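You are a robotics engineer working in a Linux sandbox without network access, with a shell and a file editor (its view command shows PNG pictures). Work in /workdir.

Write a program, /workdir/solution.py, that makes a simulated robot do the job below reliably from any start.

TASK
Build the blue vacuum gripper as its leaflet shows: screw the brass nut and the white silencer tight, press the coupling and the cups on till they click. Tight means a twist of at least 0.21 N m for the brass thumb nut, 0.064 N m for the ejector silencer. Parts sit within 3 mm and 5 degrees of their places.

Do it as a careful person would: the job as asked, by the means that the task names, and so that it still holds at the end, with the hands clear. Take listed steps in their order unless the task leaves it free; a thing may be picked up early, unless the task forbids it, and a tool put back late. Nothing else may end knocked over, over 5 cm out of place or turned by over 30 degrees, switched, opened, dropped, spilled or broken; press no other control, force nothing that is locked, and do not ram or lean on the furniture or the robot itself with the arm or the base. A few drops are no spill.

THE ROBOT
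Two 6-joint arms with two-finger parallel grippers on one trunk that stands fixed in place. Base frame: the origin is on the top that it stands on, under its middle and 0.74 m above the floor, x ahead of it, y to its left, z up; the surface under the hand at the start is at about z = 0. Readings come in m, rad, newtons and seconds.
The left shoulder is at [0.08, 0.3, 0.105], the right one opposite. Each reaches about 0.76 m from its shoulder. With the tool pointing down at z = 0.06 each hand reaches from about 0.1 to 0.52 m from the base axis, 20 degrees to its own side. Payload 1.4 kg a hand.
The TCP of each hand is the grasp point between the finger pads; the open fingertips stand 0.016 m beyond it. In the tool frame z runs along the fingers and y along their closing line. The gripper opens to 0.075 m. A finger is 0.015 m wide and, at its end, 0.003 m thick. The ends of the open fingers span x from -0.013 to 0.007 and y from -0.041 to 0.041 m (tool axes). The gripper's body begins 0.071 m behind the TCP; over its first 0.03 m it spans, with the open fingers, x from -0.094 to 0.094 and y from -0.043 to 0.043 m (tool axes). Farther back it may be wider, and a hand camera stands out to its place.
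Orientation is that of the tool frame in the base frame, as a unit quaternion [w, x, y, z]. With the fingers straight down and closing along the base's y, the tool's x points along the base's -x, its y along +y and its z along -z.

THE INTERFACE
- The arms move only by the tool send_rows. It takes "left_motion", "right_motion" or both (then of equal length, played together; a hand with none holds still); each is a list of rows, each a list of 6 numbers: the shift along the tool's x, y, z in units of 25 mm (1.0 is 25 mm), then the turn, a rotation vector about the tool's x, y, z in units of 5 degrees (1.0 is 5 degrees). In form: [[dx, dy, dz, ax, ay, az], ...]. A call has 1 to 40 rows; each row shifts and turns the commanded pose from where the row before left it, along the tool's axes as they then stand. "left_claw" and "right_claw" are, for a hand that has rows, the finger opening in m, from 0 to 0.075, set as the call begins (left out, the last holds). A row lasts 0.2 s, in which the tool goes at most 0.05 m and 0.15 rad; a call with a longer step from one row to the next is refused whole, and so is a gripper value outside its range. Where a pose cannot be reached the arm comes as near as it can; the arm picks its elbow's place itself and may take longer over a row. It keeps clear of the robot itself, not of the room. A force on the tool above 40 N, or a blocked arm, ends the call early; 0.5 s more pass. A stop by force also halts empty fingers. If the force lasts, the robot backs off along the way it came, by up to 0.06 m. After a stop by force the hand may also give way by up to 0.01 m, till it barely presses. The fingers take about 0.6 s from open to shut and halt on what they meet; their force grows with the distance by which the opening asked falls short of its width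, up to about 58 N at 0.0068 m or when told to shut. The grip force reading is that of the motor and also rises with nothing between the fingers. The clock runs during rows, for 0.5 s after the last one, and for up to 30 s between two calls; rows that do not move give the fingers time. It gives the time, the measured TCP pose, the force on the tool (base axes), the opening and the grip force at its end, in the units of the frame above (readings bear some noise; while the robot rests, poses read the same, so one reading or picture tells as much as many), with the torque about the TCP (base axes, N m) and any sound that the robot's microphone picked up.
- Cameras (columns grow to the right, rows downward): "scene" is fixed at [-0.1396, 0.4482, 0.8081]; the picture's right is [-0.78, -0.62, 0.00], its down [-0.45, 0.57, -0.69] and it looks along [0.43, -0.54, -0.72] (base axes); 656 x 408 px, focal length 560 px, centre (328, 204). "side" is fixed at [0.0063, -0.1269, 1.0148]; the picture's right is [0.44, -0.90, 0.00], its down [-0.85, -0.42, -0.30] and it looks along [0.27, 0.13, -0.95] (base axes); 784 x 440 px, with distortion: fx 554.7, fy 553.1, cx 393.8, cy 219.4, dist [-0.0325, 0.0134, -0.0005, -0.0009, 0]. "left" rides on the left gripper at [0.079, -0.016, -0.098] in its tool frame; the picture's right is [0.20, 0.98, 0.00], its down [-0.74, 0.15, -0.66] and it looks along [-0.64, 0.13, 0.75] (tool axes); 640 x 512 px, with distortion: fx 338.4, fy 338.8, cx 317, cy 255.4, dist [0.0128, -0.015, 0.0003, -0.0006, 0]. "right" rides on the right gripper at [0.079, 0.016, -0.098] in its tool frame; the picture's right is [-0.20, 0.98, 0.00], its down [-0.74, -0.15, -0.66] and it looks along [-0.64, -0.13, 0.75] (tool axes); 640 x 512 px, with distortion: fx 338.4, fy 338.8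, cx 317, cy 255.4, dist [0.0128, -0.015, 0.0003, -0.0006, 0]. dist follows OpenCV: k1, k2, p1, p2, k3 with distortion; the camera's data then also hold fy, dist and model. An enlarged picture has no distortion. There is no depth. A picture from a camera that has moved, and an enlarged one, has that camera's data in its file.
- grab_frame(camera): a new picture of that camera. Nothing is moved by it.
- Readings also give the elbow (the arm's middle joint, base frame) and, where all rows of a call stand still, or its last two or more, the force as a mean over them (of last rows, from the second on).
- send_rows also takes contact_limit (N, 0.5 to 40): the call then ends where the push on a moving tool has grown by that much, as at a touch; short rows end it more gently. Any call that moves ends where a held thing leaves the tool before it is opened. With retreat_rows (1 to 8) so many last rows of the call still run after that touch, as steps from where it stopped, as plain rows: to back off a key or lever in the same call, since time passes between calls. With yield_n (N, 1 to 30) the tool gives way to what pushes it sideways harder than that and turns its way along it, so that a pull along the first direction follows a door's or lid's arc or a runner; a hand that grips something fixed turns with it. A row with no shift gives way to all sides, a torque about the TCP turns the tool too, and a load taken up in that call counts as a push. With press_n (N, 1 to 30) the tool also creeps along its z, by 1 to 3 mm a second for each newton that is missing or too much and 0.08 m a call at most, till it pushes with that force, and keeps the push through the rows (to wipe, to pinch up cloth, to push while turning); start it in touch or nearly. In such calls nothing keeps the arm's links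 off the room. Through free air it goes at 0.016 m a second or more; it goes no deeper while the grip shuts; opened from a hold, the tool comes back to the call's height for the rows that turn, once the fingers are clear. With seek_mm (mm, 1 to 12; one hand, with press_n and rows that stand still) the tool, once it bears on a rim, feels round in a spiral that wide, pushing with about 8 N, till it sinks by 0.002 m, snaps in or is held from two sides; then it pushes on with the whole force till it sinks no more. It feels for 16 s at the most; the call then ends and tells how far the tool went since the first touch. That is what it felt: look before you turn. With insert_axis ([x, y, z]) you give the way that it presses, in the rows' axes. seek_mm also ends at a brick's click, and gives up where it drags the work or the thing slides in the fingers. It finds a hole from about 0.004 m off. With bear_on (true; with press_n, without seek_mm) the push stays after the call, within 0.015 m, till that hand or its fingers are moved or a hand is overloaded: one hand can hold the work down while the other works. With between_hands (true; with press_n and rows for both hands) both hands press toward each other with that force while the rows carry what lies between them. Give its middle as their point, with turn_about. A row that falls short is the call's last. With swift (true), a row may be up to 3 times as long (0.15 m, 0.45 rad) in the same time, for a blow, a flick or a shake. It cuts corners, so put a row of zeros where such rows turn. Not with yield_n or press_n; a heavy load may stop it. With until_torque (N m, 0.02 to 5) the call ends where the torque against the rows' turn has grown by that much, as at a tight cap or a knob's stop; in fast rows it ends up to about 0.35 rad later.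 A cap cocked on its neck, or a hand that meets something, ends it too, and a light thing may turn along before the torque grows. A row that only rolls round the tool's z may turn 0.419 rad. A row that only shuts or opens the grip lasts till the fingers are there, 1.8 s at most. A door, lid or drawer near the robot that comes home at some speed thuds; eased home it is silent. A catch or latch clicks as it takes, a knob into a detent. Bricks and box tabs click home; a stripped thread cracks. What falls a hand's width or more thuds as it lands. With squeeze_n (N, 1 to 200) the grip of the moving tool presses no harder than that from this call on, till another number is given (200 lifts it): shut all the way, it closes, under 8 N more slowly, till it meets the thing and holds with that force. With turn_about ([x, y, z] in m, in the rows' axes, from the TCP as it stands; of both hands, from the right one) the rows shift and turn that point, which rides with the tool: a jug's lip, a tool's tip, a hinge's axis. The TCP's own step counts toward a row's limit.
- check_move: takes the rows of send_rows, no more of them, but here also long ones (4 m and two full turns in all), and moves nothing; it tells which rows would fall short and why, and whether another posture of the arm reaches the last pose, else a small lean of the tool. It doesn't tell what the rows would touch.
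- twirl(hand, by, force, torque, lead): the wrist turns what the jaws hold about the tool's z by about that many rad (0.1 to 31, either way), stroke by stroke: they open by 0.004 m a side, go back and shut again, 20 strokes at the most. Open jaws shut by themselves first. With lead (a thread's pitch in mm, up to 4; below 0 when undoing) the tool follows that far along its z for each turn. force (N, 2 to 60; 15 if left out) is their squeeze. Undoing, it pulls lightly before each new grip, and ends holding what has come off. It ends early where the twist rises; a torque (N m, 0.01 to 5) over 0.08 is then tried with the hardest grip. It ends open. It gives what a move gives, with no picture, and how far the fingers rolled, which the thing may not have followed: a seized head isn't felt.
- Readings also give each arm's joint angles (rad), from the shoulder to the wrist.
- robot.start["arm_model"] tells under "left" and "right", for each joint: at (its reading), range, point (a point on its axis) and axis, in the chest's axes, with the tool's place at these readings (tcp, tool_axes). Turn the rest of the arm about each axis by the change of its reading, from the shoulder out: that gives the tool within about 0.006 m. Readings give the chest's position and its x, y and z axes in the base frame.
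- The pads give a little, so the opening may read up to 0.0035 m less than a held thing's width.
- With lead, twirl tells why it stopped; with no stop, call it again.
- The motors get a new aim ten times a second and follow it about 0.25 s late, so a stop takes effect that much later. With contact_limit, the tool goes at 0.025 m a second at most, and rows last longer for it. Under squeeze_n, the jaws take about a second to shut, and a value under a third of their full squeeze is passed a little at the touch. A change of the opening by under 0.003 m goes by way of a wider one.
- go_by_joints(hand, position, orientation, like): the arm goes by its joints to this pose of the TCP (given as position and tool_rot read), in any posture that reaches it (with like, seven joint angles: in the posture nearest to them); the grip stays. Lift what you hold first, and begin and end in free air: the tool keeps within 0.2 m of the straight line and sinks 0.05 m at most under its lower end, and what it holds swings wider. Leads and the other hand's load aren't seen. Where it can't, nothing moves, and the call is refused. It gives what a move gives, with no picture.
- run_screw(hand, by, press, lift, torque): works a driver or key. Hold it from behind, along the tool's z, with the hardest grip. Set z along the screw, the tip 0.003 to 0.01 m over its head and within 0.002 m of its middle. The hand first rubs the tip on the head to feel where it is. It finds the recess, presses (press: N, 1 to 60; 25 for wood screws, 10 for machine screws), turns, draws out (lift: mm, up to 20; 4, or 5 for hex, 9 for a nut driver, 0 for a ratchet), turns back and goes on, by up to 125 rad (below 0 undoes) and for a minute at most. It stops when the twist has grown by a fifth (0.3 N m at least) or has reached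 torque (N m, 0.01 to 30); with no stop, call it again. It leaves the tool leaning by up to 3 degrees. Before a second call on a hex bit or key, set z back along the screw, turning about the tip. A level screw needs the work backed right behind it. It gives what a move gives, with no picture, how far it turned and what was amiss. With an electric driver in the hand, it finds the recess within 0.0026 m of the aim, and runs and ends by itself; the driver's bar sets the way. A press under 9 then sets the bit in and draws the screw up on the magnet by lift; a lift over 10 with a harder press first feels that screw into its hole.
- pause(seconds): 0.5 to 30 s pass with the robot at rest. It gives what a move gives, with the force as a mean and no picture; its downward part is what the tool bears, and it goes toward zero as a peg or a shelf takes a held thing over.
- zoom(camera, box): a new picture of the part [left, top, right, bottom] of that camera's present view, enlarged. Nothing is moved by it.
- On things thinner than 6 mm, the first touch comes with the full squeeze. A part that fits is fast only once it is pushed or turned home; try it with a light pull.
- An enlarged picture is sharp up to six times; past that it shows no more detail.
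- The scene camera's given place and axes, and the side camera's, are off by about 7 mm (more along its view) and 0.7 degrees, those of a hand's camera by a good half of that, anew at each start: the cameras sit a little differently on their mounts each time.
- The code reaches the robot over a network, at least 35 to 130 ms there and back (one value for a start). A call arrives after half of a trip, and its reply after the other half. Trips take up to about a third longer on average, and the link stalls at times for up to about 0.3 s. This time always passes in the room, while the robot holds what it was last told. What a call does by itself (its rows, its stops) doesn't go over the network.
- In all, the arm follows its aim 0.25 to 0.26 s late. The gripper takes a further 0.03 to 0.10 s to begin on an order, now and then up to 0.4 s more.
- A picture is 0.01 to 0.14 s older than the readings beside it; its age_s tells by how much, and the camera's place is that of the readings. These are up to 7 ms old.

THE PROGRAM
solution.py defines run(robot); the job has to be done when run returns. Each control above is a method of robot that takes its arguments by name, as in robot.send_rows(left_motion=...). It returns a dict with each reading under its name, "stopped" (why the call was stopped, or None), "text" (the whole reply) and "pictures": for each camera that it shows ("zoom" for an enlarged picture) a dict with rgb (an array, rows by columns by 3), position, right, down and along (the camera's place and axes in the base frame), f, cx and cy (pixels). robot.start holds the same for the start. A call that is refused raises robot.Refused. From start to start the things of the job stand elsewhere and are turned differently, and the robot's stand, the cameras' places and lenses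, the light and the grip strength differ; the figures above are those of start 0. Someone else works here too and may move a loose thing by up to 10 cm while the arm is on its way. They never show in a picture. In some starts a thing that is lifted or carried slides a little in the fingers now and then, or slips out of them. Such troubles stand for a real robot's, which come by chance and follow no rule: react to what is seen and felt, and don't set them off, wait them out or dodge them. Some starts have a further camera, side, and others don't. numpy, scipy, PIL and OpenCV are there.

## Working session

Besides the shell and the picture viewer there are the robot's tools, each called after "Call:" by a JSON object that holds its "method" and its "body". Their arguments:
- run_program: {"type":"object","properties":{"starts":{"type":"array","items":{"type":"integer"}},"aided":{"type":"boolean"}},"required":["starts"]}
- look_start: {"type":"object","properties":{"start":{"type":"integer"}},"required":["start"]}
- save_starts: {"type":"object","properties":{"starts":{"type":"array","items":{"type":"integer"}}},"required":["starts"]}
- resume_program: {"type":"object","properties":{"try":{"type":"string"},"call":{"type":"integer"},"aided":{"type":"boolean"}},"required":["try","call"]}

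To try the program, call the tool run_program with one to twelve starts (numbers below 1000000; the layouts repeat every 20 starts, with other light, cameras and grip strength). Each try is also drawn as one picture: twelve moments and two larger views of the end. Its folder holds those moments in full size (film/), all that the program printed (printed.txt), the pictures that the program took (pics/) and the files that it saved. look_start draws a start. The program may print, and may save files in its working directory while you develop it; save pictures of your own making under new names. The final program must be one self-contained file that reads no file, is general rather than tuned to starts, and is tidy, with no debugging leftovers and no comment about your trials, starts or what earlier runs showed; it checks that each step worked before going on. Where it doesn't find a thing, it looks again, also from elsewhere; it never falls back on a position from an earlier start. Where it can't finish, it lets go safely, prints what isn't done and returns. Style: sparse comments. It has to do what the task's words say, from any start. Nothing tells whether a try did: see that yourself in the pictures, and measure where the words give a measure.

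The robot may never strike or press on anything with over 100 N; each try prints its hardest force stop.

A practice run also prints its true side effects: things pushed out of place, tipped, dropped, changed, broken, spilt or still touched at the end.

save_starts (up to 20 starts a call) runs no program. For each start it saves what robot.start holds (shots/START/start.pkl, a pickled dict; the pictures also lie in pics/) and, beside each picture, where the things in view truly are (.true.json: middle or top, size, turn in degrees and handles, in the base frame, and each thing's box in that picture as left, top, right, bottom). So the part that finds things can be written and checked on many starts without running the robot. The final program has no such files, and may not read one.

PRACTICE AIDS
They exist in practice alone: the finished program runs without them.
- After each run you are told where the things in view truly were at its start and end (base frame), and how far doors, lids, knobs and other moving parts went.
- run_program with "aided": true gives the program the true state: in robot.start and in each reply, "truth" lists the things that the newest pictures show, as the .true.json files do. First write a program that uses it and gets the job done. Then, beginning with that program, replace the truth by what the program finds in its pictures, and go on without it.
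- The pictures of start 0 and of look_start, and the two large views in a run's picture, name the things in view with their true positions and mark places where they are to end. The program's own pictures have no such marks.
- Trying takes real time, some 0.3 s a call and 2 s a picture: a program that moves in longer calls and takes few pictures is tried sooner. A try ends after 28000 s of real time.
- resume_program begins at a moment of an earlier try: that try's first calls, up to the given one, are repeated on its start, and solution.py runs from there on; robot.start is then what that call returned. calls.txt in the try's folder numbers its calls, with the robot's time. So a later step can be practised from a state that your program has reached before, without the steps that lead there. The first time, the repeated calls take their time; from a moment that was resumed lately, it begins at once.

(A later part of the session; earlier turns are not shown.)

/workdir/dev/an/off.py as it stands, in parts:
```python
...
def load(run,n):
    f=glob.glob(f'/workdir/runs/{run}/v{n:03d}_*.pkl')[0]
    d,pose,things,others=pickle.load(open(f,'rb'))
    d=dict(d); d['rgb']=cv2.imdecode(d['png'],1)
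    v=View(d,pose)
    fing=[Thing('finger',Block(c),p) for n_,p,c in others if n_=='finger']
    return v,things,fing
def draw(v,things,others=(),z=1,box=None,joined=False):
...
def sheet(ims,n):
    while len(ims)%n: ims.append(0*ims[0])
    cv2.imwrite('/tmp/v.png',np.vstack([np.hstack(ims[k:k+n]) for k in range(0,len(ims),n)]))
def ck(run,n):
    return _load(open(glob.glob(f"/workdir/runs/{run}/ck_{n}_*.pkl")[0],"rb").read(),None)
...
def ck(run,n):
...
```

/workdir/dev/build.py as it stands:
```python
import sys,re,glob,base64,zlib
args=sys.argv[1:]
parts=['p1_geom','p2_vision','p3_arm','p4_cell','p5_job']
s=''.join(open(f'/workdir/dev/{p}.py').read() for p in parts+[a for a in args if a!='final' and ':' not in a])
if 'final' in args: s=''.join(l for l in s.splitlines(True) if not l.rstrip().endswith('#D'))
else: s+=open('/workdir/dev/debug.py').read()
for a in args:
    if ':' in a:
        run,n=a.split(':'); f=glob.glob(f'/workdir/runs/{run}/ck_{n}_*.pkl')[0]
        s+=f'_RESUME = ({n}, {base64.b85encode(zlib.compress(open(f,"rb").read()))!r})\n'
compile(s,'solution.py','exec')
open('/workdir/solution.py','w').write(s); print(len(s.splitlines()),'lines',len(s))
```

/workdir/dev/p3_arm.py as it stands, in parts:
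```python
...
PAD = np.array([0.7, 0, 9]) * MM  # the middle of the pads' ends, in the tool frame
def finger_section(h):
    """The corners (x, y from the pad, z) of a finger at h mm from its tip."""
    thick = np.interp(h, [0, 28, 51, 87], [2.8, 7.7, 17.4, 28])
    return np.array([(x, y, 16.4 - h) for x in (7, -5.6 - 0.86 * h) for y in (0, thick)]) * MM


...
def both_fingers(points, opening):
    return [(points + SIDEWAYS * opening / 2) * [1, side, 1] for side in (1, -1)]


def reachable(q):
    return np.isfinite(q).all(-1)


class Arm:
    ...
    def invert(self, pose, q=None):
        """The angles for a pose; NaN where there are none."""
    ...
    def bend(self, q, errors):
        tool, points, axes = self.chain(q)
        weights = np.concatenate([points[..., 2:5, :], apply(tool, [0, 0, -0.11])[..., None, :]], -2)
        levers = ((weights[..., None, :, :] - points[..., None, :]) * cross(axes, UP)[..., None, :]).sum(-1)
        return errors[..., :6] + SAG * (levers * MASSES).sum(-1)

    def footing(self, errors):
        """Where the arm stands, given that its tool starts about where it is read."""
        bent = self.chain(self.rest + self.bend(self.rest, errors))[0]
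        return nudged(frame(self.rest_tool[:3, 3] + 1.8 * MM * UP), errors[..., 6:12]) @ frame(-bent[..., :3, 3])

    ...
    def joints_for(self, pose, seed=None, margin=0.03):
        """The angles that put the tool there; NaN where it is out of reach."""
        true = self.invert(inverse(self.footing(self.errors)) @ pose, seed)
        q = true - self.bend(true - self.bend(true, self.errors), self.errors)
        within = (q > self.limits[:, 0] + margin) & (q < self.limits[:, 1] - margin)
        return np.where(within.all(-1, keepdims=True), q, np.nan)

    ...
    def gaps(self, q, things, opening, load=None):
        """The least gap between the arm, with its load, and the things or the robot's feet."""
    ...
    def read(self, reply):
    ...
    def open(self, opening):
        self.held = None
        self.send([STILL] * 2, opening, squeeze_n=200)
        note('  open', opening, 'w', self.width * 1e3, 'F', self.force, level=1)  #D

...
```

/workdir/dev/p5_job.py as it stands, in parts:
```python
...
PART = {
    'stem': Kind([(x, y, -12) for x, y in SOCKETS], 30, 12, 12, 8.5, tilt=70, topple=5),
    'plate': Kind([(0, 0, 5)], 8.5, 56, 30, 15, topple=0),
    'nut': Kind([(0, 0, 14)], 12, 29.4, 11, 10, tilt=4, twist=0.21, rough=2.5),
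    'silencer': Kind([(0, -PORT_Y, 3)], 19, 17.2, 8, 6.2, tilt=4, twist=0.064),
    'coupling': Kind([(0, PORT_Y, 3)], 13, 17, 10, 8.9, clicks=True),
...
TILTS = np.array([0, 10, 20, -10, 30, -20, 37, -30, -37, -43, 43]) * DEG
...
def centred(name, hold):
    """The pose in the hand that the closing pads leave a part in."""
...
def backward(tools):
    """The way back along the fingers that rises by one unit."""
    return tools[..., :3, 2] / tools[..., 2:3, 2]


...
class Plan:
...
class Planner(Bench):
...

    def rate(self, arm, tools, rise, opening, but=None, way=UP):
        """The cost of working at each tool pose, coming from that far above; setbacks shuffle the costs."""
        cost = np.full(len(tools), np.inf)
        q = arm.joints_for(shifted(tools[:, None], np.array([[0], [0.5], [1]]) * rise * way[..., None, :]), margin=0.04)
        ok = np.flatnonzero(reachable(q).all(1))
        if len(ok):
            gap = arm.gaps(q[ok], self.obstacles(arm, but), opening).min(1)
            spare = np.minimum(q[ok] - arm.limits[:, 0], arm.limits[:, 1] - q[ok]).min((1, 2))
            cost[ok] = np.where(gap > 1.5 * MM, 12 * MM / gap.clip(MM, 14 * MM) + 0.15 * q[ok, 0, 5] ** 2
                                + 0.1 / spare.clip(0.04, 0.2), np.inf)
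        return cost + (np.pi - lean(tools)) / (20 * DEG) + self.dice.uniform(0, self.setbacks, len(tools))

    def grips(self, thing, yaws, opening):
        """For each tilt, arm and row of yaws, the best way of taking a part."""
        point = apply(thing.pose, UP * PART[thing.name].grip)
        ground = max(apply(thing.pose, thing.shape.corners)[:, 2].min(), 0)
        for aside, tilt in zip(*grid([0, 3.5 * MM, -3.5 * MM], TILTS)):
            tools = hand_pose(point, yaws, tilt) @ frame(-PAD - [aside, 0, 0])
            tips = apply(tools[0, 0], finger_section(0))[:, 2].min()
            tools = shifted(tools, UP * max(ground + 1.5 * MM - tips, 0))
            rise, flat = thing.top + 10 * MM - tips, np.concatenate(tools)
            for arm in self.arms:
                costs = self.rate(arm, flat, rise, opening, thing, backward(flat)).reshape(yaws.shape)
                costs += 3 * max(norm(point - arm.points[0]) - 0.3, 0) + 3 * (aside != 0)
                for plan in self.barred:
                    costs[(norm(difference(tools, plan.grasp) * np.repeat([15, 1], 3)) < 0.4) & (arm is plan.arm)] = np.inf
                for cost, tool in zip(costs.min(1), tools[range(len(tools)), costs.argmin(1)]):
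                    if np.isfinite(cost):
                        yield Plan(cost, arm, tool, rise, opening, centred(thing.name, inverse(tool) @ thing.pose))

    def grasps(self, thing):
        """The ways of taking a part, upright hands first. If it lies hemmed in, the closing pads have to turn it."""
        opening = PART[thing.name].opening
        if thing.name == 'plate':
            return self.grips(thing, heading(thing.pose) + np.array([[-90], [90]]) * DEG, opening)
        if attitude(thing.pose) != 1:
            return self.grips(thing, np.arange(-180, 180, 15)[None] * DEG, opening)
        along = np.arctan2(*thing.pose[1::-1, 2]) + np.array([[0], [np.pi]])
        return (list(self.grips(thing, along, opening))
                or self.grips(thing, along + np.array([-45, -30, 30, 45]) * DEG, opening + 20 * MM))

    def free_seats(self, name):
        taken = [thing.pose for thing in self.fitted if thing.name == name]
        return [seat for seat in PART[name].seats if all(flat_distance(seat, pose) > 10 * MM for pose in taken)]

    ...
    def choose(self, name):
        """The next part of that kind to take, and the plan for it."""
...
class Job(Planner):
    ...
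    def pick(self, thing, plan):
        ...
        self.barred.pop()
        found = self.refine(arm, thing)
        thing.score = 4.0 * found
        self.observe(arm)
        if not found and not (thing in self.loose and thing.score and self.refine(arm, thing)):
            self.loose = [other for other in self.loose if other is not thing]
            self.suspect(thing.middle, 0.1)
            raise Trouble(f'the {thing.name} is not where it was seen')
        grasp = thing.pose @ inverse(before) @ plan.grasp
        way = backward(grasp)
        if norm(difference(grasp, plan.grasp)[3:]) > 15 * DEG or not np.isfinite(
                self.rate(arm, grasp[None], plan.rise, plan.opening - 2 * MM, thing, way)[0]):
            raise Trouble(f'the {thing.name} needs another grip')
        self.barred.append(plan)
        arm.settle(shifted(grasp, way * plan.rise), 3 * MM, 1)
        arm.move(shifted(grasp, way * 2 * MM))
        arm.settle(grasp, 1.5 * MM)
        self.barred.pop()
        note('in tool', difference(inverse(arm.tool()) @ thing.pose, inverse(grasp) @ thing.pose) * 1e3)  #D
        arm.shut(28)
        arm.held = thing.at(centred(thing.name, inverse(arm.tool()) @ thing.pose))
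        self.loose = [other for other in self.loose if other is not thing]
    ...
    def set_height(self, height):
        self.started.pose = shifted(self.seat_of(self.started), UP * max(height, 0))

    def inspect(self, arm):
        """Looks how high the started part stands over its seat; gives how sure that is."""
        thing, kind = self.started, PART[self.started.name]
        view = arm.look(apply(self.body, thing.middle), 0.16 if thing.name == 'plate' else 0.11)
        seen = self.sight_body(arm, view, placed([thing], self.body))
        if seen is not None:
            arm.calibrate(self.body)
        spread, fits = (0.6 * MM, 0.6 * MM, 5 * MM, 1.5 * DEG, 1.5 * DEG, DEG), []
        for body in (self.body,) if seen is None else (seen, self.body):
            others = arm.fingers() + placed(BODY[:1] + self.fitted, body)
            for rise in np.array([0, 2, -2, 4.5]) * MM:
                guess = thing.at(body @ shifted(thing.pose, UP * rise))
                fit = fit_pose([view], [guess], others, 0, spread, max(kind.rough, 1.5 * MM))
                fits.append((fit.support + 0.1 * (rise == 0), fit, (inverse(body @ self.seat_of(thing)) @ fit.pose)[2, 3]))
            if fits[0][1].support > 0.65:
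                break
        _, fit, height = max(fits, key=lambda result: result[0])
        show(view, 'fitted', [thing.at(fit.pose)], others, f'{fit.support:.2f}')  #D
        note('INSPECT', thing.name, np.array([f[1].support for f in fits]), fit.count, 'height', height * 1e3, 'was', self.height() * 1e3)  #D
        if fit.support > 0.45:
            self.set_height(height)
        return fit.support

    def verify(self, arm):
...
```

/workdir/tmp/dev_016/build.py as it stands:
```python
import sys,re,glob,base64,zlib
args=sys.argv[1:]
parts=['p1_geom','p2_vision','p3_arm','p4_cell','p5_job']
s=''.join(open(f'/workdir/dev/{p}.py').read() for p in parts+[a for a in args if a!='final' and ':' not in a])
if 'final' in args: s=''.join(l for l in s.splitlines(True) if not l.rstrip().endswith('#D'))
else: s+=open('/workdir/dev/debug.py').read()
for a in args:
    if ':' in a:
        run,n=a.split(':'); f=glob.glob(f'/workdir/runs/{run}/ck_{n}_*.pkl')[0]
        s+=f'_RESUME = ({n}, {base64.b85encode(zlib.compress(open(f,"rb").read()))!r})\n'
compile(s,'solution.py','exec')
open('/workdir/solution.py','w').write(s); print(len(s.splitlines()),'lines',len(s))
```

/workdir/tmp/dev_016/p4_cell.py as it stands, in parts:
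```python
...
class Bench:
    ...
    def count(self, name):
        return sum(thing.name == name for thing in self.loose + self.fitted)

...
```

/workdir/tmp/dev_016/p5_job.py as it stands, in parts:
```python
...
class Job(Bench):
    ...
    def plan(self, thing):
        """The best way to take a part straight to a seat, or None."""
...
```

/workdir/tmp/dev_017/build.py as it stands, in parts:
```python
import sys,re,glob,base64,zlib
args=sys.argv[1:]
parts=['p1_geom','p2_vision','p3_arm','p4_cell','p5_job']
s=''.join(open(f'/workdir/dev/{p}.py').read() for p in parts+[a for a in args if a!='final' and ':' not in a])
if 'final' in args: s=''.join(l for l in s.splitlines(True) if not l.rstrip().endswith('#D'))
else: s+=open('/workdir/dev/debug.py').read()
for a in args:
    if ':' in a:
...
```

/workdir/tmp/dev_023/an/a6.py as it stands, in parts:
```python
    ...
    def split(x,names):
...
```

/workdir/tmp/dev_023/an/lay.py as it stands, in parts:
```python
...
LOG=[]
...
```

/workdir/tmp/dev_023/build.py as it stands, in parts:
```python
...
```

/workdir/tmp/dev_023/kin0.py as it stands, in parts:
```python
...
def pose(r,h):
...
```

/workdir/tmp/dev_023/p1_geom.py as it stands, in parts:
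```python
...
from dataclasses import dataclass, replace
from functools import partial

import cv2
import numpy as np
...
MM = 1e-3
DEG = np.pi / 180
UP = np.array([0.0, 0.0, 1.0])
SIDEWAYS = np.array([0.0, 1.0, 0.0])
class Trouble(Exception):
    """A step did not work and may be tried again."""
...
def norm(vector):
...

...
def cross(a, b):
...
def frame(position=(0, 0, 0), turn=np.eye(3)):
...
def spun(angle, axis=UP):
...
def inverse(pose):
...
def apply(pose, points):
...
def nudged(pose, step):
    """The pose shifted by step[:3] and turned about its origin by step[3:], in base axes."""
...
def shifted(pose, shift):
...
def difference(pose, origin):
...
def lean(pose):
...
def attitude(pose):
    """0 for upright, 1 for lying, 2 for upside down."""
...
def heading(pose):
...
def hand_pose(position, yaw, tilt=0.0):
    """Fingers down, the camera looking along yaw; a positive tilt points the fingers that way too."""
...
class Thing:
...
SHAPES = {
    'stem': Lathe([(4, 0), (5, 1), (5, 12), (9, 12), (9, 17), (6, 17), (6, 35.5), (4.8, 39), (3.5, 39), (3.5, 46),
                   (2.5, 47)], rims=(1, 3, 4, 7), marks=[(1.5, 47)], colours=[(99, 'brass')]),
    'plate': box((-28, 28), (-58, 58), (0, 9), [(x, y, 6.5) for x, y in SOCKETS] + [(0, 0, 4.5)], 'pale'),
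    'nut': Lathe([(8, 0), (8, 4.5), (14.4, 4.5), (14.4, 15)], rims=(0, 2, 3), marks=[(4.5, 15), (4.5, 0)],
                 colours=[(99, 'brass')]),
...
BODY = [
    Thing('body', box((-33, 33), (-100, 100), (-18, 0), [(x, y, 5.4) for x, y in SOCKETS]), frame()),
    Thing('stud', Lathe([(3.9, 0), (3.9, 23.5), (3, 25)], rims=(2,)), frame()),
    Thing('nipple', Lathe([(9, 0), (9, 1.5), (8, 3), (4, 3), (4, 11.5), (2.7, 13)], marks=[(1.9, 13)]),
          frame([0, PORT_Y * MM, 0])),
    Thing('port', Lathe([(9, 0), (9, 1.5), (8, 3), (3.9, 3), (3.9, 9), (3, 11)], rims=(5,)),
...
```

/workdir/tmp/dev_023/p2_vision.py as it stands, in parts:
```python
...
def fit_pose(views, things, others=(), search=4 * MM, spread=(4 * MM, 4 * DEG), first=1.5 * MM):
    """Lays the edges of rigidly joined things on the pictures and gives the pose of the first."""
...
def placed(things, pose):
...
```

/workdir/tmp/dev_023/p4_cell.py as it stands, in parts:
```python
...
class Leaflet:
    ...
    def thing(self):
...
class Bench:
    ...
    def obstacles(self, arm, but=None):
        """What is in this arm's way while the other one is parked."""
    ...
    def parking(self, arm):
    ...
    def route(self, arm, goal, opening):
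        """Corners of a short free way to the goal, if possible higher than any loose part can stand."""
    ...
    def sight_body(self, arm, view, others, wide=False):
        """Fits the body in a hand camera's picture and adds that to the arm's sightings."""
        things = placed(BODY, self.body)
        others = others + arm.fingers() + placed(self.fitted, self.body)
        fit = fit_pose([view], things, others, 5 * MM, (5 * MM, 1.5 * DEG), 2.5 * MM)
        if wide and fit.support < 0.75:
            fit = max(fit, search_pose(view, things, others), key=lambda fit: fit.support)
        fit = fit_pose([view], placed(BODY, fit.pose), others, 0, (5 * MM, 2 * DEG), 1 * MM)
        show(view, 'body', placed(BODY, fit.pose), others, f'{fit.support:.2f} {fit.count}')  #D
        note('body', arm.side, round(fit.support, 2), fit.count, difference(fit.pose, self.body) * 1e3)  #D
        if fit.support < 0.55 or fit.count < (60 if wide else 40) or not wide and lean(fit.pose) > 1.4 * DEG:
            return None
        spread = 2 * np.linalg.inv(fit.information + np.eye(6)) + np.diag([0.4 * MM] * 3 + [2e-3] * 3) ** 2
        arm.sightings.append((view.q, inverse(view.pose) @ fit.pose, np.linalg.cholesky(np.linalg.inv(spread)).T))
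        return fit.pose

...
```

```bash
cd /workdir && cat > /tmp/c1.py <<'E'
exec(open('/workdir/dev/an/off.py').read())
np.set_printoptions(precision=1,suppress=True,linewidth=200)
ims=[]
for run in sys.argv[1:]:
    cks=sorted(glob.glob(f'/workdir/runs/{run}/ck_*'),key=lambda f:int(f.split('ck_')[1].split('_')[0]))
    j=ck(run,int(cks[-1].split('ck_')[1].split('_')[0]))
    for f in sorted(glob.glob(f'/workdir/runs/{run}/v*_body.pkl'))[-19:]:
        n=int(f.split('/')[-1][1:4]); v,things,fing=load(run,n)
        oth=pickle.load(open(f,'rb'))[3]
        parts=[Thing(a,SHAPES[a],p) for a,p,c in oth if a in SHAPES]
        first=parts[:1]; fitted=parts[1:]
        body=j.body
        def go(known,others):
            fit=fit_pose([v],known,others,5*MM,(5*MM,1.5*DEG),2.5*MM)
            return fit_pose([v],placed(known,fit.pose@inverse(known[0].pose)),others,0,(5*MM,2*DEG),1*MM)
        a=go(placed(BODY,body),fing+parts)
        known=placed(BODY,body)+fitted
        b=go(known,fing+first)
        pt=first[0].middle
        d=lambda fit:(apply(fit.pose@inverse(body),pt)-pt)*1e3
        print(run[-2:],n,first[0].name,f'{a.support:.2f} {a.count:3d}',d(a),f'| {b.support:.2f} {b.count:3d}',d(b),round(lean(b.pose)/DEG,1))
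        if a.count<26: ims.append(draw(v,placed(known,b.pose@inverse(body)),fing+first,joined=True))
sheet([cv2.resize(i,(640,512)) for i in ims[:6]],3)
E
python /tmp/c1.py 023_start41 023_start33
```

```text
41 95 silencer 0.98  55 [-0.   0.2  0.5] | 0.61 120 [-0.  -0.   0.6] 0.9
41 97 silencer 0.98  55 [-0.   0.2  0.5] | 0.61 118 [-0.1 -0.   0.5] 1.1
41 99 silencer 1.00  38 [-0.7 -0.3 -1.1] | 0.62 131 [-0.8  0.1 -0.7] 0.7
41 105 coupling 0.88  59 [-1.9 -0.3 -1.5] | 0.54 144 [-1.9 -0.5 -0.6] 0.5
41 107 coupling 0.88  46 [-1.3 -0.9 -0.4] | 0.54 140 [-1.3 -1.2 -0.1] 0.7
41 108 coupling 0.91  48 [-0.9 -0.2 -1. ] | 0.56 144 [-1.2 -0.1  0.2] 0.6
41 114 cup 1.00  64 [-0.   0.7 -0.2] | 0.54 255 [-0.2  0.5  0.5] 0.6
41 116 cup 1.00  66 [ 0.3  0.  -0.3] | 0.52 248 [ 0.2 -0.1  0.2] 0.5
41 117 cup 1.00  66 [-0.7  0.2 -0.9] | 0.54 243 [-0.8  0.2 -0.3] 0.5
41 123 cup 1.00  39 [-0.7  0.2 -1. ] | 0.55 258 [-1.1  1.   0. ] 0.6
41 125 cup 1.00  40 [-0.4 -0.2 -0.9] | 0.55 260 [-0.8  0.5  0.1] 0.5
41 126 cup 1.00  38 [ 0.2 -1.2 -0.8] | 0.56 229 [-0.1 -0.5  0.2] 0.5
41 132 cup 0.99  95 [-0.4 -0.  -0.6] | 0.62 325 [-0.8  0.5 -0.1] 0.2
41 134 cup 0.99  95 [ 0.3  0.1 -0.4] | 0.65 331 [-0.4  0.1 -0.2] 0.3
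41 135 cup 0.99  91 [-0.4  0.4 -0.5] | 0.59 312 [-0.6  0.3 -0.7] 0.2
41 141 cup 0.96  23 [ 0.2  1.3 -0.4] | 0.56 265 [-0.   1.1  0.2] 0.9
41 143 cup 1.00  23 [ 0.3  1.2 -0.3] | 0.54 243 [-0.3  0.9  0.8] 0.9
41 144 cup 0.86  24 [0.4 2.5 0. ] | 0.59 245 [0.4 2.5 0.4] 1.0
41 146 cup 0.89  24 [ 0.1  2.2 -0.1] | 0.57 240 [0.3 2.2 0.1] 1.0
33 94 silencer 1.00  54 [-0.3  0.  -0.4] | 0.75 168 [-0.1 -0.5  0.5] 0.7
33 96 silencer 0.98  51 [-0.3 -0.2 -0.3] | 0.74 163 [-0.2 -0.7  0.7] 0.8
33 98 silencer 1.00  50 [-0.3  0.1 -0.2] | 0.71 151 [-0.1 -0.3  0.7] 1.0
33 100 silencer 0.92  35 [ 0.3 -0.3  0.3] | 0.59 127 [ 0.2 -0.1  0.4] 0.6
33 106 coupling 0.96  43 [ 0.1 -1.3 -0.2] | 0.63 158 [ 0.2 -0.9 -0.6] 0.3
33 108 coupling 1.00  51 [ 0.8  0.8 -0.4] | 0.65 167 [ 0.8  0.6 -0.8] 0.4
33 109 coupling 1.00  59 [-0.7  1.   0.1] | 0.64 167 [-0.7  0.9  0.1] 0.7
33 118 cup 0.99  92 [ 0.   0.4 -0.2] | 0.54 296 [-0.8  0.1  0.9] 0.3
33 120 cup 0.98  94 [-0.3  0.5 -0.3] | 0.58 334 [-1.4  0.4  1. ] 0.6
33 121 cup 1.00  85 [-1.4  0.3 -0. ] | 0.49 301 [-1.4 -0.3  0.7] 0.9
33 127 cup 0.94  31 [-0.   1.2 -0.1] | 0.56 267 [-0.5  1.4  0.4] 0.7
33 129 cup 0.97  32 [0.3 1.  0.1] | 0.53 250 [-0.1  1.1  0.6] 0.7
33 130 cup 1.00  27 [-0.8  0.1 -0.2] | 0.60 253 [-0.9  0.1  0. ] 0.9
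33 136 cup 0.99  70 [-0.9  0.6  0.5] | 0.69 378 [-1.4  1.1  0.6] 0.5
33 138 cup 1.00  70 [0.6 0.3 1. ] | 0.67 348 [0.2 0.8 0.9] 0.4
33 139 cup 1.00  70 [-0.4  0.1  0.5] | 0.65 332 [-0.7  0.7  0.5] 0.6
33 145 cup 1.00  24 [ 0.2 -0.3  0.1] | 0.64 297 [-0.5 -0.3  0.8] 0.6
33 147 cup 1.00  23 [ 0.1 -0.4 -0.1] | 0.64 295 [-0.8 -0.5  0.8] 0.6
33 148 cup 1.00  24 [ 0.4 -0.1  0.3] | 0.67 280 [-0.  -0.1  0.6] 0.6
```

View /tmp/v.png

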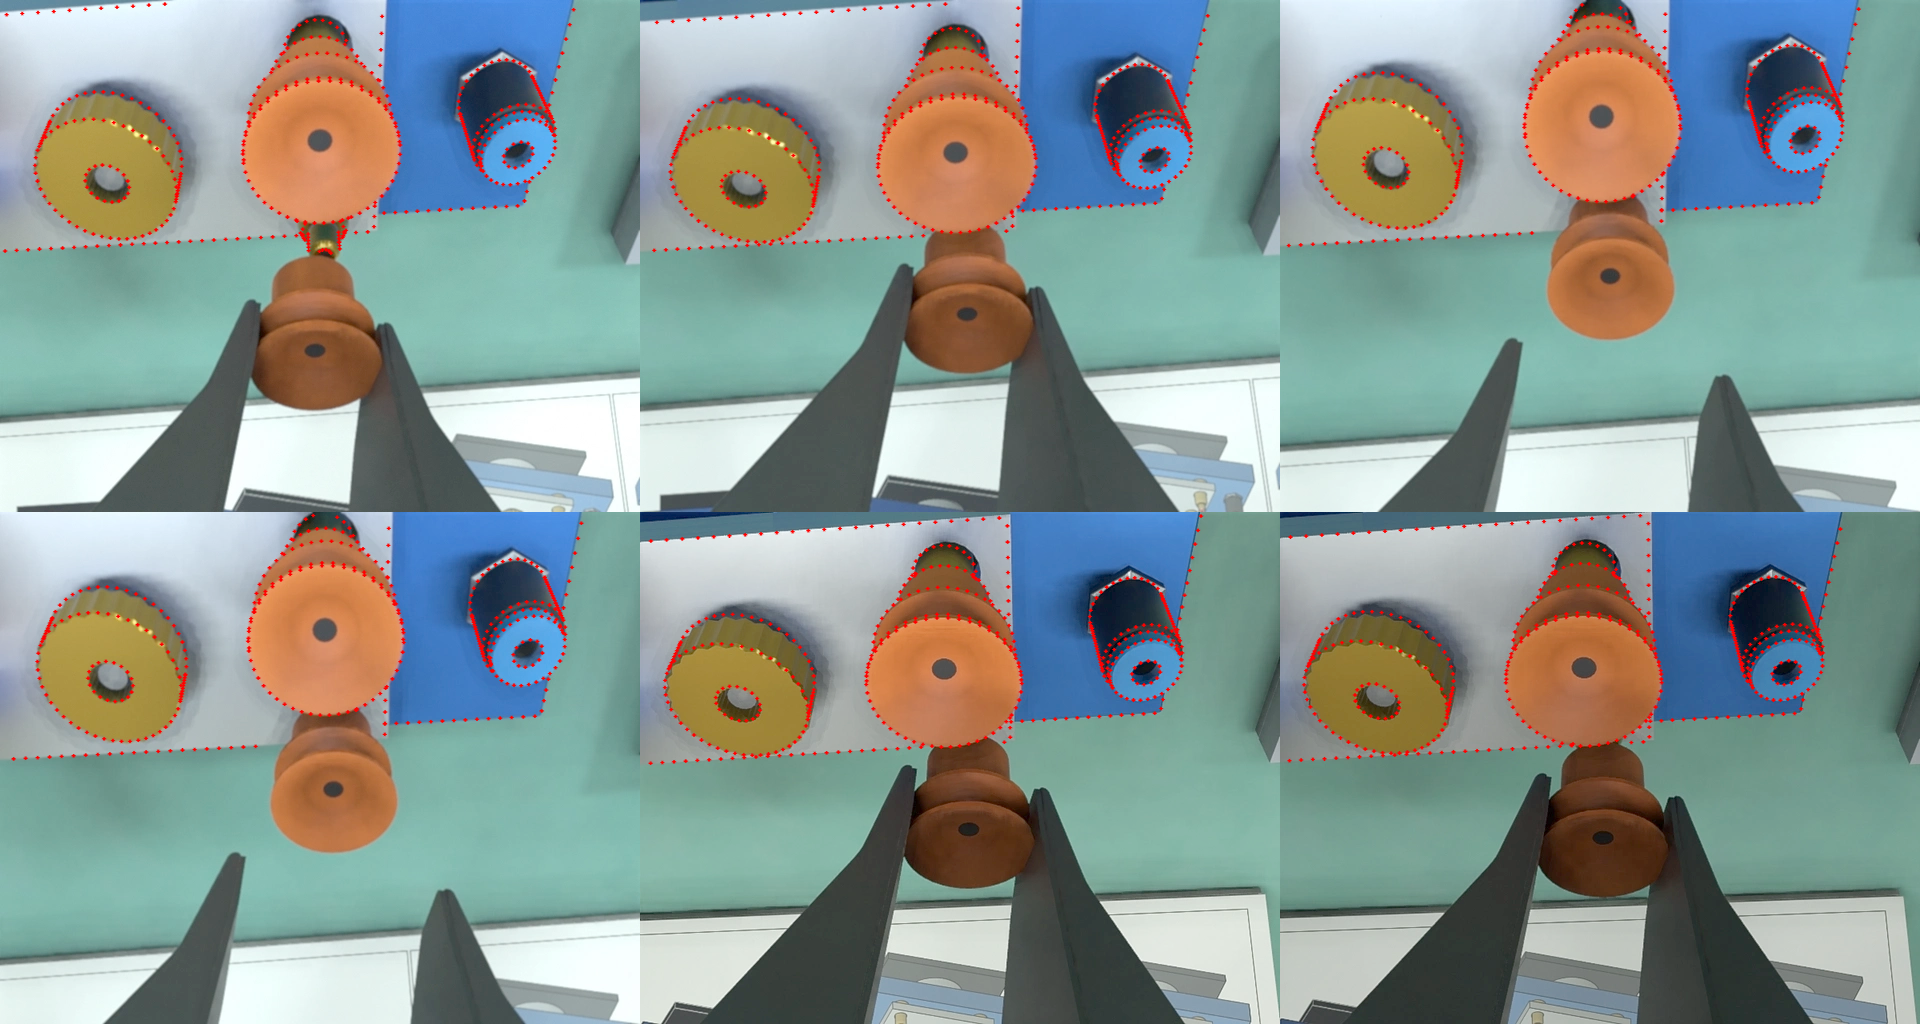

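```bash
cd /workdir && cat > dev/ed.py <<'E'
def sub(path, old, new):
    s=open(path).read()
    assert s.count(old)==1, (old, s.count(old))
    open(path,'w').write(s.replace(old,new))
G='/workdir/dev/p1_geom.py'; V='/workdir/dev/p2_vision.py'; A='/workdir/dev/p3_arm.py'; C='/workdir/dev/p4_cell.py'; J='/workdir/dev/p5_job.py'
E
python - <<'E'
exec(open('/workdir/dev/ed.py').read())
sub(C,'''        if fit.support < 0.55 or fit.count < (60 if wide else 40) or not wide and lean(fit.pose) > 1.4 * DEG:
''','''        least = 60 if wide else 20 if fit.support > 0.8 else 40
        if fit.support < 0.55 or fit.count < least or not wide and lean(fit.pose) > 1.4 * DEG:
''')
sub(J,'''        if fit.support > 0.45:
            self.set_height(height)
        return fit.support
''','''        if fit.support < 0.45:
            return fit_pose([view], placed([thing], self.body), others, 4 * MM, (2 * MM, DEG), kind.rough).support - 0.1
        self.set_height(height)
        return fit.support
''')
sub(J,'''        return (list(self.grips(thing, along, opening))
                or self.grips(thing, along + np.array([-45, -30, 30, 45]) * DEG, opening + 20 * MM))
''','''        for slants in ([0], [10, 20], [28, 36, 44], [52, 60]):
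            slants = np.unique(np.outer(slants, [-DEG, DEG]))
            plans = list(self.grips(thing, along + slants, opening + 20 * MM * np.tan(slants[-1])))
            if plans:
                break
        return plans
''')
sub(J,'''    def rate(self, arm, tools, rise, opening, but=None, way=UP):''','''    def rate(self, arm, tools, rise, opening, but=None, way=UP, least=1.5 * MM):''')
sub(J,'''np.where(gap > 1.5 * MM, 12''','''np.where(gap > least, 12''')
sub(J,'''        grasp = thing.pose @ inverse(before) @ plan.grasp
        way = backward(grasp)
        if norm(difference(grasp, plan.grasp)[3:]) > 15 * DEG or not np.isfinite(
                self.rate(arm, grasp[None], plan.rise, plan.opening - 2 * MM, thing, way)[0]):
            raise Trouble(f'the {thing.name} needs another grip')
''','''        grasp, way = thing.pose @ inverse(before) @ plan.grasp, backward(plan.grasp)
        if norm(difference(grasp, plan.grasp)[3:]) > 15 * DEG or not np.isfinite(
                self.rate(arm, grasp[None], plan.rise, plan.opening, thing, way, least=0)[0]):
            raise Trouble(f'the {thing.name} needs another grip')
''')
E
python dev/build.py; cat > /tmp/b2.py <<'E'
exec(open('/workdir/dev/an/lay.py').read())
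j=ck('023_start63',108)
th=[t for t in j.loose if t.name=='stem'][0]
p0=th.pose
for ang,dx in ((0,0),(6,0),(6,2),(12,2),(-6,-2)):
    th.pose=nudged(p0@frame(th.shape.centre),np.array([dx*MM,0,0,0,0,ang*DEG]))@frame(-th.shape.centre)
    if th not in j.loose: j.loose.append(th)
    t=time.time(); P=list(j.grasps(th))
    print(th.middle,np.arctan2(*th.pose[1::-1,2])/DEG,len(P),round(time.time()-t,1))
    for p in sorted(P,key=lambda p:p.cost)[:5]:
        q=p.arm.joints_for(p.grasp); hover=p.arm.joints_for(shifted(p.grasp,backward(p.grasp)*p.rise))
        for a in j.arms: a.motor=j.parking(a)
        try: r=len(j.route(p.arm,hover,p.opening))
        except Trouble as e: r=e
        print('  ',p.arm.side,round(p.cost,1),'tilt',round(180-lean(p.grasp)/DEG),'yaw',round(heading(p.grasp)/DEG),'op',round(p.opening*1e3),'hold x',round(apply(p.hold,UP*PART['stem'].grip)[0]*1e3,1),'q',q,r)
    LOG.clear(); t=time.time()
    try: j.choose('stem'); print(LOG[-1],round(time.time()-t))
    except Trouble as e: print(e)
E
python /tmp/b2.py
```

```text
2025 lines 102860
[ 0.029 -0.149  0.008] 105.0 3 3.2
   right 5.8 tilt 10 yaw -119 op 45 hold x 0.2 q [ 1.505 -0.02   2.338  1.023  1.499  0.506] 1
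   right 8.2 tilt 10 yaw -119 op 45 hold x -3.2 q [ 1.512 -0.032  2.35   1.022  1.498  0.512] 1
   right 10.6 tilt 10 yaw -119 op 45 hold x 3.6 q [ 1.499 -0.008  2.326  1.023  1.5    0.499] 1
('PLAN', 'stem', 'shifting', array([ 0.029, -0.149,  0.008]), 'right', np.float64(8.6), 'tilt', 10, array([ 0.108, -0.187,  0.012])) 14
[ 0.029 -0.149  0.008] 111.0 1 3.4
   right 10.1 tilt 20 yaw -33 op 45 hold x 5.1 q [ 1.638 -0.498  2.613  0.848  1.301 -0.823] 2
('PLAN', 'stem', 'shifting', array([ 0.029, -0.149,  0.008]), 'right', np.float64(14.0), 'tilt', 20, array([ 0.065, -0.142,  0.012])) 37
[ 0.031 -0.149  0.008] 111.0 16 5.0
   right 3.2 tilt 10 yaw -129 op 61 hold x 0.2 q [ 1.447 -0.047  2.364  1.014  1.481  0.621] 2
   right 3.7 tilt 20 yaw -129 op 61 hold x -0.6 q [1.386 0.123 2.267 1.104 1.408 0.541] 2
   right 5.0 tilt 30 yaw -129 op 61 hold x -1.4 q [1.342 0.293 2.17  1.202 1.352 0.466] 2
   right 6.2 tilt 10 yaw -129 op 61 hold x 3.6 q [ 1.439 -0.035  2.353  1.014  1.482  0.613] 2
   right 6.2 tilt 10 yaw -129 op 61 hold x -3.2 q [ 1.456 -0.058  2.375  1.014  1.479  0.63 ] 2
('PLAN', 'stem', 'shifting', array([ 0.031, -0.149,  0.008]), 'right', np.float64(6.2), 'tilt', 10, array([ 0.108, -0.147,  0.012])) 38
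[ 0.031 -0.149  0.008] 117.0 1 3.1
   right 9.4 tilt 20 yaw -35 op 45 hold x 5.1 q [ 1.631 -0.505  2.617  0.843  1.307 -0.795] 3
('PLAN', 'stem', 'shifting', array([ 0.031, -0.149,  0.008]), 'right', np.float64(13.2), 'tilt', 20, array([ 0.065, -0.142,  0.012])) 35
[ 0.027 -0.149  0.008] 99.0 15 3.5
   right 3.2 tilt 10 yaw -125 op 45 hold x 0.2 q [ 1.48  -0.035  2.353  1.017  1.486  0.585] 2
   right 3.7 tilt 20 yaw -125 op 45 hold x -0.6 q [1.424 0.136 2.252 1.111 1.419 0.509] 2
   left 5.3 tilt 43 yaw 55 op 45 hold x 3.7 q [ 1.489  0.331  1.992  0.223  1.107 -0.548] 2
   right 5.8 tilt 30 yaw -125 op 45 hold x -1.4 q [1.383 0.306 2.152 1.212 1.365 0.44 ] 2
   right 6.2 tilt 10 yaw -125 op 45 hold x 3.6 q [ 1.472 -0.023  2.342  1.017  1.487  0.577] 2
('PLAN', 'stem', 'direct', array([ 0.027, -0.149,  0.008]), 'right', np.float64(13.3), 'tilt', 37, None) 4
```

```bash
cd /workdir && python - <<'E'
exec(open('/workdir/dev/ed.py').read())
s=open(J).read()
a=s.index("    def grips(self"); b=s.index("    def free_seats")
s=s[:a]+'''    def grips(self, thing, yaws, opening, extra=0.0):
        """For each tilt, arm and row of yaws, the best way of taking a part; the plain grips come first."""
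        point = apply(thing.pose, UP * PART[thing.name].grip)
        ground = max(apply(thing.pose, thing.shape.corners)[:, 2].min(), 0)
        for (askew, penalty), tilt in product(ASKEW, TILTS):
            tools = hand_pose(point, yaws, tilt) @ askew @ frame(-PAD)
            tips, shut = (apply(tools[0, 0], np.vstack(both_fingers(finger_section(0), width)))[:, 2].min()
                          for width in (opening, 0))
            higher = max(ground + 1.5 * MM - tips, 0)
            if shut + higher > point[2] - 2 * MM:
                continue
            tools, rise = shifted(tools, UP * higher), thing.top + 10 * MM - tips - higher
            for arm in self.arms:
                flat = np.concatenate(tools)
                costs = self.rate(arm, flat, rise, opening, thing, backward(flat)).reshape(yaws.shape)
                costs += 3 * max(norm(point - arm.points[0]) - 0.3, 0) + penalty + extra
                for plan in self.barred:
                    if plan.arm is arm:
                        costs[norm(difference(tools, plan.grasp) * np.repeat([15, 1], 3)) < 0.3] = np.inf
                for cost, tool in zip(costs.min(1), tools[range(len(tools)), costs.argmin(1)]):
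                    if np.isfinite(cost):
                        yield Plan(cost, arm, tool, rise, opening, centred(thing.name, inverse(tool) @ thing.pose))

    def grasps(self, thing):
        """The ways of taking a part. If it lies hemmed in, the closing pads have to turn it."""
        opening = PART[thing.name].opening
        if thing.name == 'plate':
            return self.grips(thing, heading(thing.pose) + np.array([[-90], [90]]) * DEG, opening)
        if attitude(thing.pose) != 1:
            return self.grips(thing, np.arange(-180, 180, 15)[None] * DEG, opening)
        along, plans = np.arctan2(*thing.pose[1::-1, 2]) + np.array([[0], [np.pi]]), []
        for slants in ([0], [10, 20], [28, 36, 44], [52]):
            slants = np.unique(np.outer(slants, [-DEG, DEG]))
            plans += self.grips(thing, along + slants, opening + 20 * MM * np.tan(slants[-1]), 8 * slants[-1] ** 2)
            if any(plan.cost < 8 for plan in plans):
                break
        return plans

'''+s[b:]
open(J,'w').write(s)
sub(J,'''PECKS =''','''ASKEW = [(frame(), 0)] + [(pose, 3) for sign in (1, -1)
                          for pose in (frame([sign * 3.5 * MM, 0, 0]), spun(sign * 10 * DEG, cross(SIDEWAYS, UP)))]
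PECKS =''')
sub(G,'''from functools import partial
''','''from functools import partial
from itertools import product
''')
E
python dev/build.py; sed -i "s/'op',round(p.opening\*1e3)/'roll',round(p.grasp[2,1]*57),'op',round(p.opening*1e3)/" /tmp/b2.py; python /tmp/b2.py
```

```text
2033 lines 103344
[ 0.029 -0.149  0.008] 105.0 23 7.5
   right 9.8 tilt 10 yaw -127 roll 0 op 52 hold x 0.2 q [ 1.464 -0.041  2.358  1.015  1.483  0.603] 2
   right 10.3 tilt 20 yaw -127 roll 0 op 52 hold x -0.6 q [1.405 0.13  2.259 1.108 1.413 0.525] 2
   right 10.5 tilt 10 yaw -119 roll 0 op 45 hold x 0.2 q [ 1.505 -0.02   2.338  1.023  1.499  0.506] 1
   right 11.4 tilt 30 yaw -127 roll 0 op 52 hold x -1.4 q [1.362 0.299 2.161 1.207 1.359 0.453] 2
   left 12.3 tilt 43 yaw 53 roll 0 op 52 hold x 3.7 q [ 1.479  0.341  1.975  0.249  1.081 -0.589] 2
('PLAN', 'stem', 'direct', array([ 0.029, -0.149,  0.008]), 'right', np.float64(19.5), 'tilt', 37, None) 7
[ 0.029 -0.149  0.008] 111.0 8 6.0
   left 12.8 tilt 38 yaw 67 roll -8 op 45 hold x 5.4 q [ 1.479  0.4    1.829  0.432  1.109 -0.438] 2
   left 13.1 tilt 44 yaw 67 roll -7 op 45 hold x 5.9 q [ 1.458  0.352  1.954  0.257  1.054 -0.426] 2
   right 13.7 tilt 10 yaw -121 roll 0 op 52 hold x 0.2 q [ 1.497 -0.025  2.344  1.021  1.495  0.533] 2
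   right 14.8 tilt 20 yaw -33 roll 0 op 45 hold x 5.1 q [ 1.638 -0.498  2.613  0.848  1.301 -0.823] 3
   left 15.0 tilt 44 yaw 59 roll -7 op 52 hold x 6.1 q [ 1.438  0.397  1.873  0.377  0.969 -0.584] 2
('PLAN', 'stem', 'shifting', array([ 0.029, -0.149,  0.008]), 'left', np.float64(15.8), 'tilt', 38, array([ 0.126, -0.19 ,  0.012])) 32
[ 0.031 -0.149  0.008] 111.0 8 7.4
   right 11.2 tilt 10 yaw -121 roll 0 op 52 hold x 0.2 q [ 1.488 -0.025  2.343  1.021  1.496  0.524] 2
   left 12.8 tilt 38 yaw 67 roll -8 op 45 hold x 5.4 q [ 1.474  0.401  1.827  0.435  1.106 -0.443] 2
   left 13.1 tilt 44 yaw 67 roll -7 op 45 hold x 5.9 q [ 1.452  0.353  1.952  0.26   1.051 -0.43 ] 2
   right 13.7 tilt 10 yaw -121 roll 0 op 52 hold x -3.2 q [ 1.495 -0.037  2.355  1.021  1.495  0.531] 2
   left 14.2 tilt 43 yaw 59 roll 0 op 52 hold x 3.7 q [ 1.494  0.317  2.017  0.183  1.152 -0.481] 2
('PLAN', 'stem', 'shifting', array([ 0.031, -0.149,  0.008]), 'right', np.float64(14.0), 'tilt', 10, array([ 0.076, -0.148,  0.012])) 65
[ 0.031 -0.149  0.008] 117.0 4 7.3
   left 12.8 tilt 38 yaw 73 roll -8 op 45 hold x 5.4 q [ 1.488  0.374  1.874  0.368  1.167 -0.329] 2
   left 13.7 tilt 44 yaw 73 roll -7 op 45 hold x 5.9 q [ 1.472  0.325  2.002  0.187  1.125 -0.317] 2
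   right 14.1 tilt 20 yaw -35 roll 0 op 45 hold x 5.1 q [ 1.631 -0.505  2.617  0.843  1.307 -0.795] 2
   left 14.9 tilt 44 yaw 65 roll -7 op 52 hold x 6.1 q [ 1.449  0.363  1.932  0.288  1.03  -0.467] 2
('PLAN', 'stem', 'shifting', array([ 0.031, -0.149,  0.008]), 'left', np.float64(15.8), 'tilt', 38, array([ 0.126, -0.19 ,  0.012])) 21
[ 0.027 -0.149  0.008] 99.0 20 4.2
   right 8.0 tilt 10 yaw -125 roll 0 op 45 hold x 0.2 q [ 1.48  -0.035  2.353  1.017  1.486  0.585] 2
   right 8.5 tilt 20 yaw -125 roll 0 op 45 hold x -0.6 q [1.424 0.136 2.252 1.111 1.419 0.509] 2
   right 9.7 tilt 10 yaw -101 roll 10 op 33 hold x 0.7 q [ 1.491 -0.203  2.45   0.915  1.401  0.187] 2
   left 10.0 tilt 43 yaw 55 roll 0 op 45 hold x 3.7 q [ 1.489  0.331  1.992  0.223  1.107 -0.548] 2
   right 10.4 tilt 30 yaw -125 roll 0 op 45 hold x -1.4 q [1.383 0.306 2.152 1.212 1.365 0.44 ] 2
('PLAN', 'stem', 'direct', array([ 0.027, -0.149,  0.008]), 'right', np.float64(17.8), 'tilt', 37, None) 5
```

```bash
cd /workdir && cat > /tmp/b3.py <<'E'
exec(open('/workdir/dev/an/lay.py').read())
np.set_printoptions(precision=2,suppress=True,linewidth=200)
j=ck('023_start63',108)
th=[t for t in j.loose if t.name=='stem'][0]
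th.pose=nudged(th.pose@frame(th.shape.centre),np.array([1*MM,0,0,0,0,6*DEG]))@frame(-th.shape.centre)
point=apply(th.pose,UP*0.03); print(point, j.arms[0].limits.T)
for arm in j.arms:
  for yaw in (111,-69):
    for tilt in (-40,-30,-20,-10,0,10,20,30,40):
      for roll in (0,):
        t=hand_pose(point,yaw*DEG,tilt*DEG)@spun(roll*DEG,np.array([1.,0,0]))@frame(-PAD)
        q=arm.invert(inverse(arm.footing(arm.errors))@t); q=q-arm.bend(q,arm.errors)
        if not reachable(q): print(arm.side,yaw,tilt,'no ik'); continue
        over=np.maximum(q-arm.limits[:,1],arm.limits[:,0]-q)
        obs=j.obstacles(arm,th)
        g=[(round(float(arm.gaps(q,[o],.026))*1e3),o.name) for o in obs]
        print(arm.side,yaw,tilt,roll,q,'over',over.argmax(),round(over.max(),2),'self',round(float(arm.gaps(q,[],.026))*1e3),sorted(g)[:2])
E
python /tmp/b3.py
```

```text
[ 0.03 -0.14  0.01] [[-2.58 -1.54  0.03 -1.54  0.03 -2.06]
 [ 3.02  2.06  3.05  1.54  3.11  2.06]]
right 111 -40 0 [ 1.82  0.55  1.95  1.37  1.65 -0.03] over 3 -0.16 self -20 [(-47, 'back'), (-40, 'pole')]
right 111 -30 0 [ 1.81  0.38  2.07  1.26  1.64 -0.04] over 3 -0.28 self -18 [(-40, 'back'), (-40, 'pole')]
right 111 -20 0 [ 1.8   0.21  2.19  1.14  1.62 -0.06] over 3 -0.4 self -11 [(-47, 'pole'), (-32, 'back')]
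right 111 -10 0 [ 1.78  0.02  2.31  1.02  1.6  -0.09] over 3 -0.51 self 2 [(-44, 'pole'), (-22, 'back')]
right 111 0 0 [ 1.76 -0.17  2.43  0.92  1.58 -0.11] over 3 -0.62 self -16 [(-48, 'pole'), (-16, 'arm')]
right 111 10 0 [ 1.72 -0.37  2.55  0.82  1.54 -0.14] over 2 -0.5 self -36 [(-36, 'arm'), (-36, 'arm')]
right 111 20 0 [ 1.68 -0.58  2.68  0.74  1.49 -0.17] over 2 -0.38 self -51 [(-51, 'arm'), (-51, 'arm')]
right 111 30 0 [ 1.61 -0.81  2.79  0.7   1.42 -0.21] over 2 -0.26 self -47 [(-47, 'arm'), (-47, 'arm')]
right 111 40 0 [ 1.5  -1.07  2.9   0.7   1.3  -0.27] over 2 -0.16 self -58 [(-58, 'arm'), (-58, 'arm')]
right -69 -40 0 [ 0.58 -1.22  3.08  1.15  0.89  1.92] over 2 0.02 self -70 [(-70, 'arm'), (-70, 'arm')]
right -69 -30 0 [ 1.04 -1.25  3.    1.09  1.17  2.39] over 5 0.33 self -54 [(-54, 'arm'), (-54, 'arm')]
right -69 -20 0 [ 1.34 -1.05  2.9   1.03  1.38  2.65] over 5 0.59 self -41 [(-41, 'arm'), (-41, 'arm')]
right -69 -10 0 [ 1.51 -0.81  2.8   1.03  1.5   2.8 ] over 5 0.74 self -30 [(-30, 'arm'), (-30, 'arm')]
right -69 0 0 [ 1.62 -0.58  2.68  1.08  1.57  2.9 ] over 5 0.84 self -15 [(-15, 'arm'), (-15, 'arm')]
right -69 10 0 [ 1.69 -0.37  2.56  1.16  1.62  2.96] over 5 0.9 self -4 [(-4, 'arm'), (-4, 'arm')]
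right -69 20 0 [ 1.73 -0.17  2.43  1.26  1.65  3.02] over 5 0.96 self -28 [(-28, 'arm'), (-28, 'arm')]
right -69 30 0 [1.76 0.02 2.31 1.37 1.66 3.06] over 5 1.0 self -49 [(-49, 'arm'), (-49, 'arm')]
right -69 40 0 [1.78 0.2  2.19 1.48 1.67 3.09] over 5 1.03 self -61 [(-61, 'arm'), (-61, 'arm')]
left 111 -40 0 [ 1.8   0.29  2.34 -0.07  1.93 -2.67] over 5 0.61 self -21 [(-46, 'back'), (-40, 'pole')]
left 111 -30 0 [ 1.77  0.29  2.18  0.24  1.83 -2.65] over 5 0.59 self -30 [(-55, 'pole'), (-38, 'back')]
left 111 -20 0 [ 1.73  0.33  2.    0.53  1.73 -2.65] over 5 0.59 self -24 [(-45, 'pole'), (-26, 'back')]
left 111 -10 0 [ 1.69  0.42  1.79  0.8   1.64 -2.67] over 5 0.61 self -7 [(-44, 'pole'), (-21, 'back')]
left 111 0 0 [ 1.66  0.54  1.56  1.07  1.56 -2.7 ] over 5 0.64 self 3 [(-44, 'pole'), (-14, 'back')]
left 111 10 0 [ 1.62  0.69  1.29  1.35  1.49 -2.74] over 5 0.68 self -2 [(-34, 'pole'), (-10, 'arm')]
left 111 20 0 [ 1.6   0.89  0.95  1.65  1.43 -2.79] over 5 0.73 self -12 [(-30, 'arm'), (-23, 'arm')]
left 111 30 no ik
left 111 40 no ik
left -69 -40 no ik
left -69 -30 no ik
left -69 -20 no ik
left -69 -10 no ik
left -69 0 0 [1.58 0.9  0.94 1.33 1.56 0.36] over 3 -0.2 self 1 [(-57, 'arm'), (-17, 'pole')]
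left -69 10 0 [1.6  0.7  1.28 1.03 1.63 0.38] over 3 -0.51 self 1 [(-42, 'arm'), (-27, 'pole')]
left -69 20 0 [1.63 0.54 1.55 0.76 1.7  0.39] over 3 -0.78 self -23 [(-35, 'pole'), (-23, 'arm')]
left -69 30 0 [1.66 0.42 1.79 0.48 1.78 0.4 ] over 3 -1.05 self -45 [(-45, 'arm'), (-45, 'arm')]
left -69 40 0 [1.7  0.32 2.   0.21 1.87 0.39] over 2 -1.05 self -55 [(-55, 'arm'), (-55, 'arm')]
```

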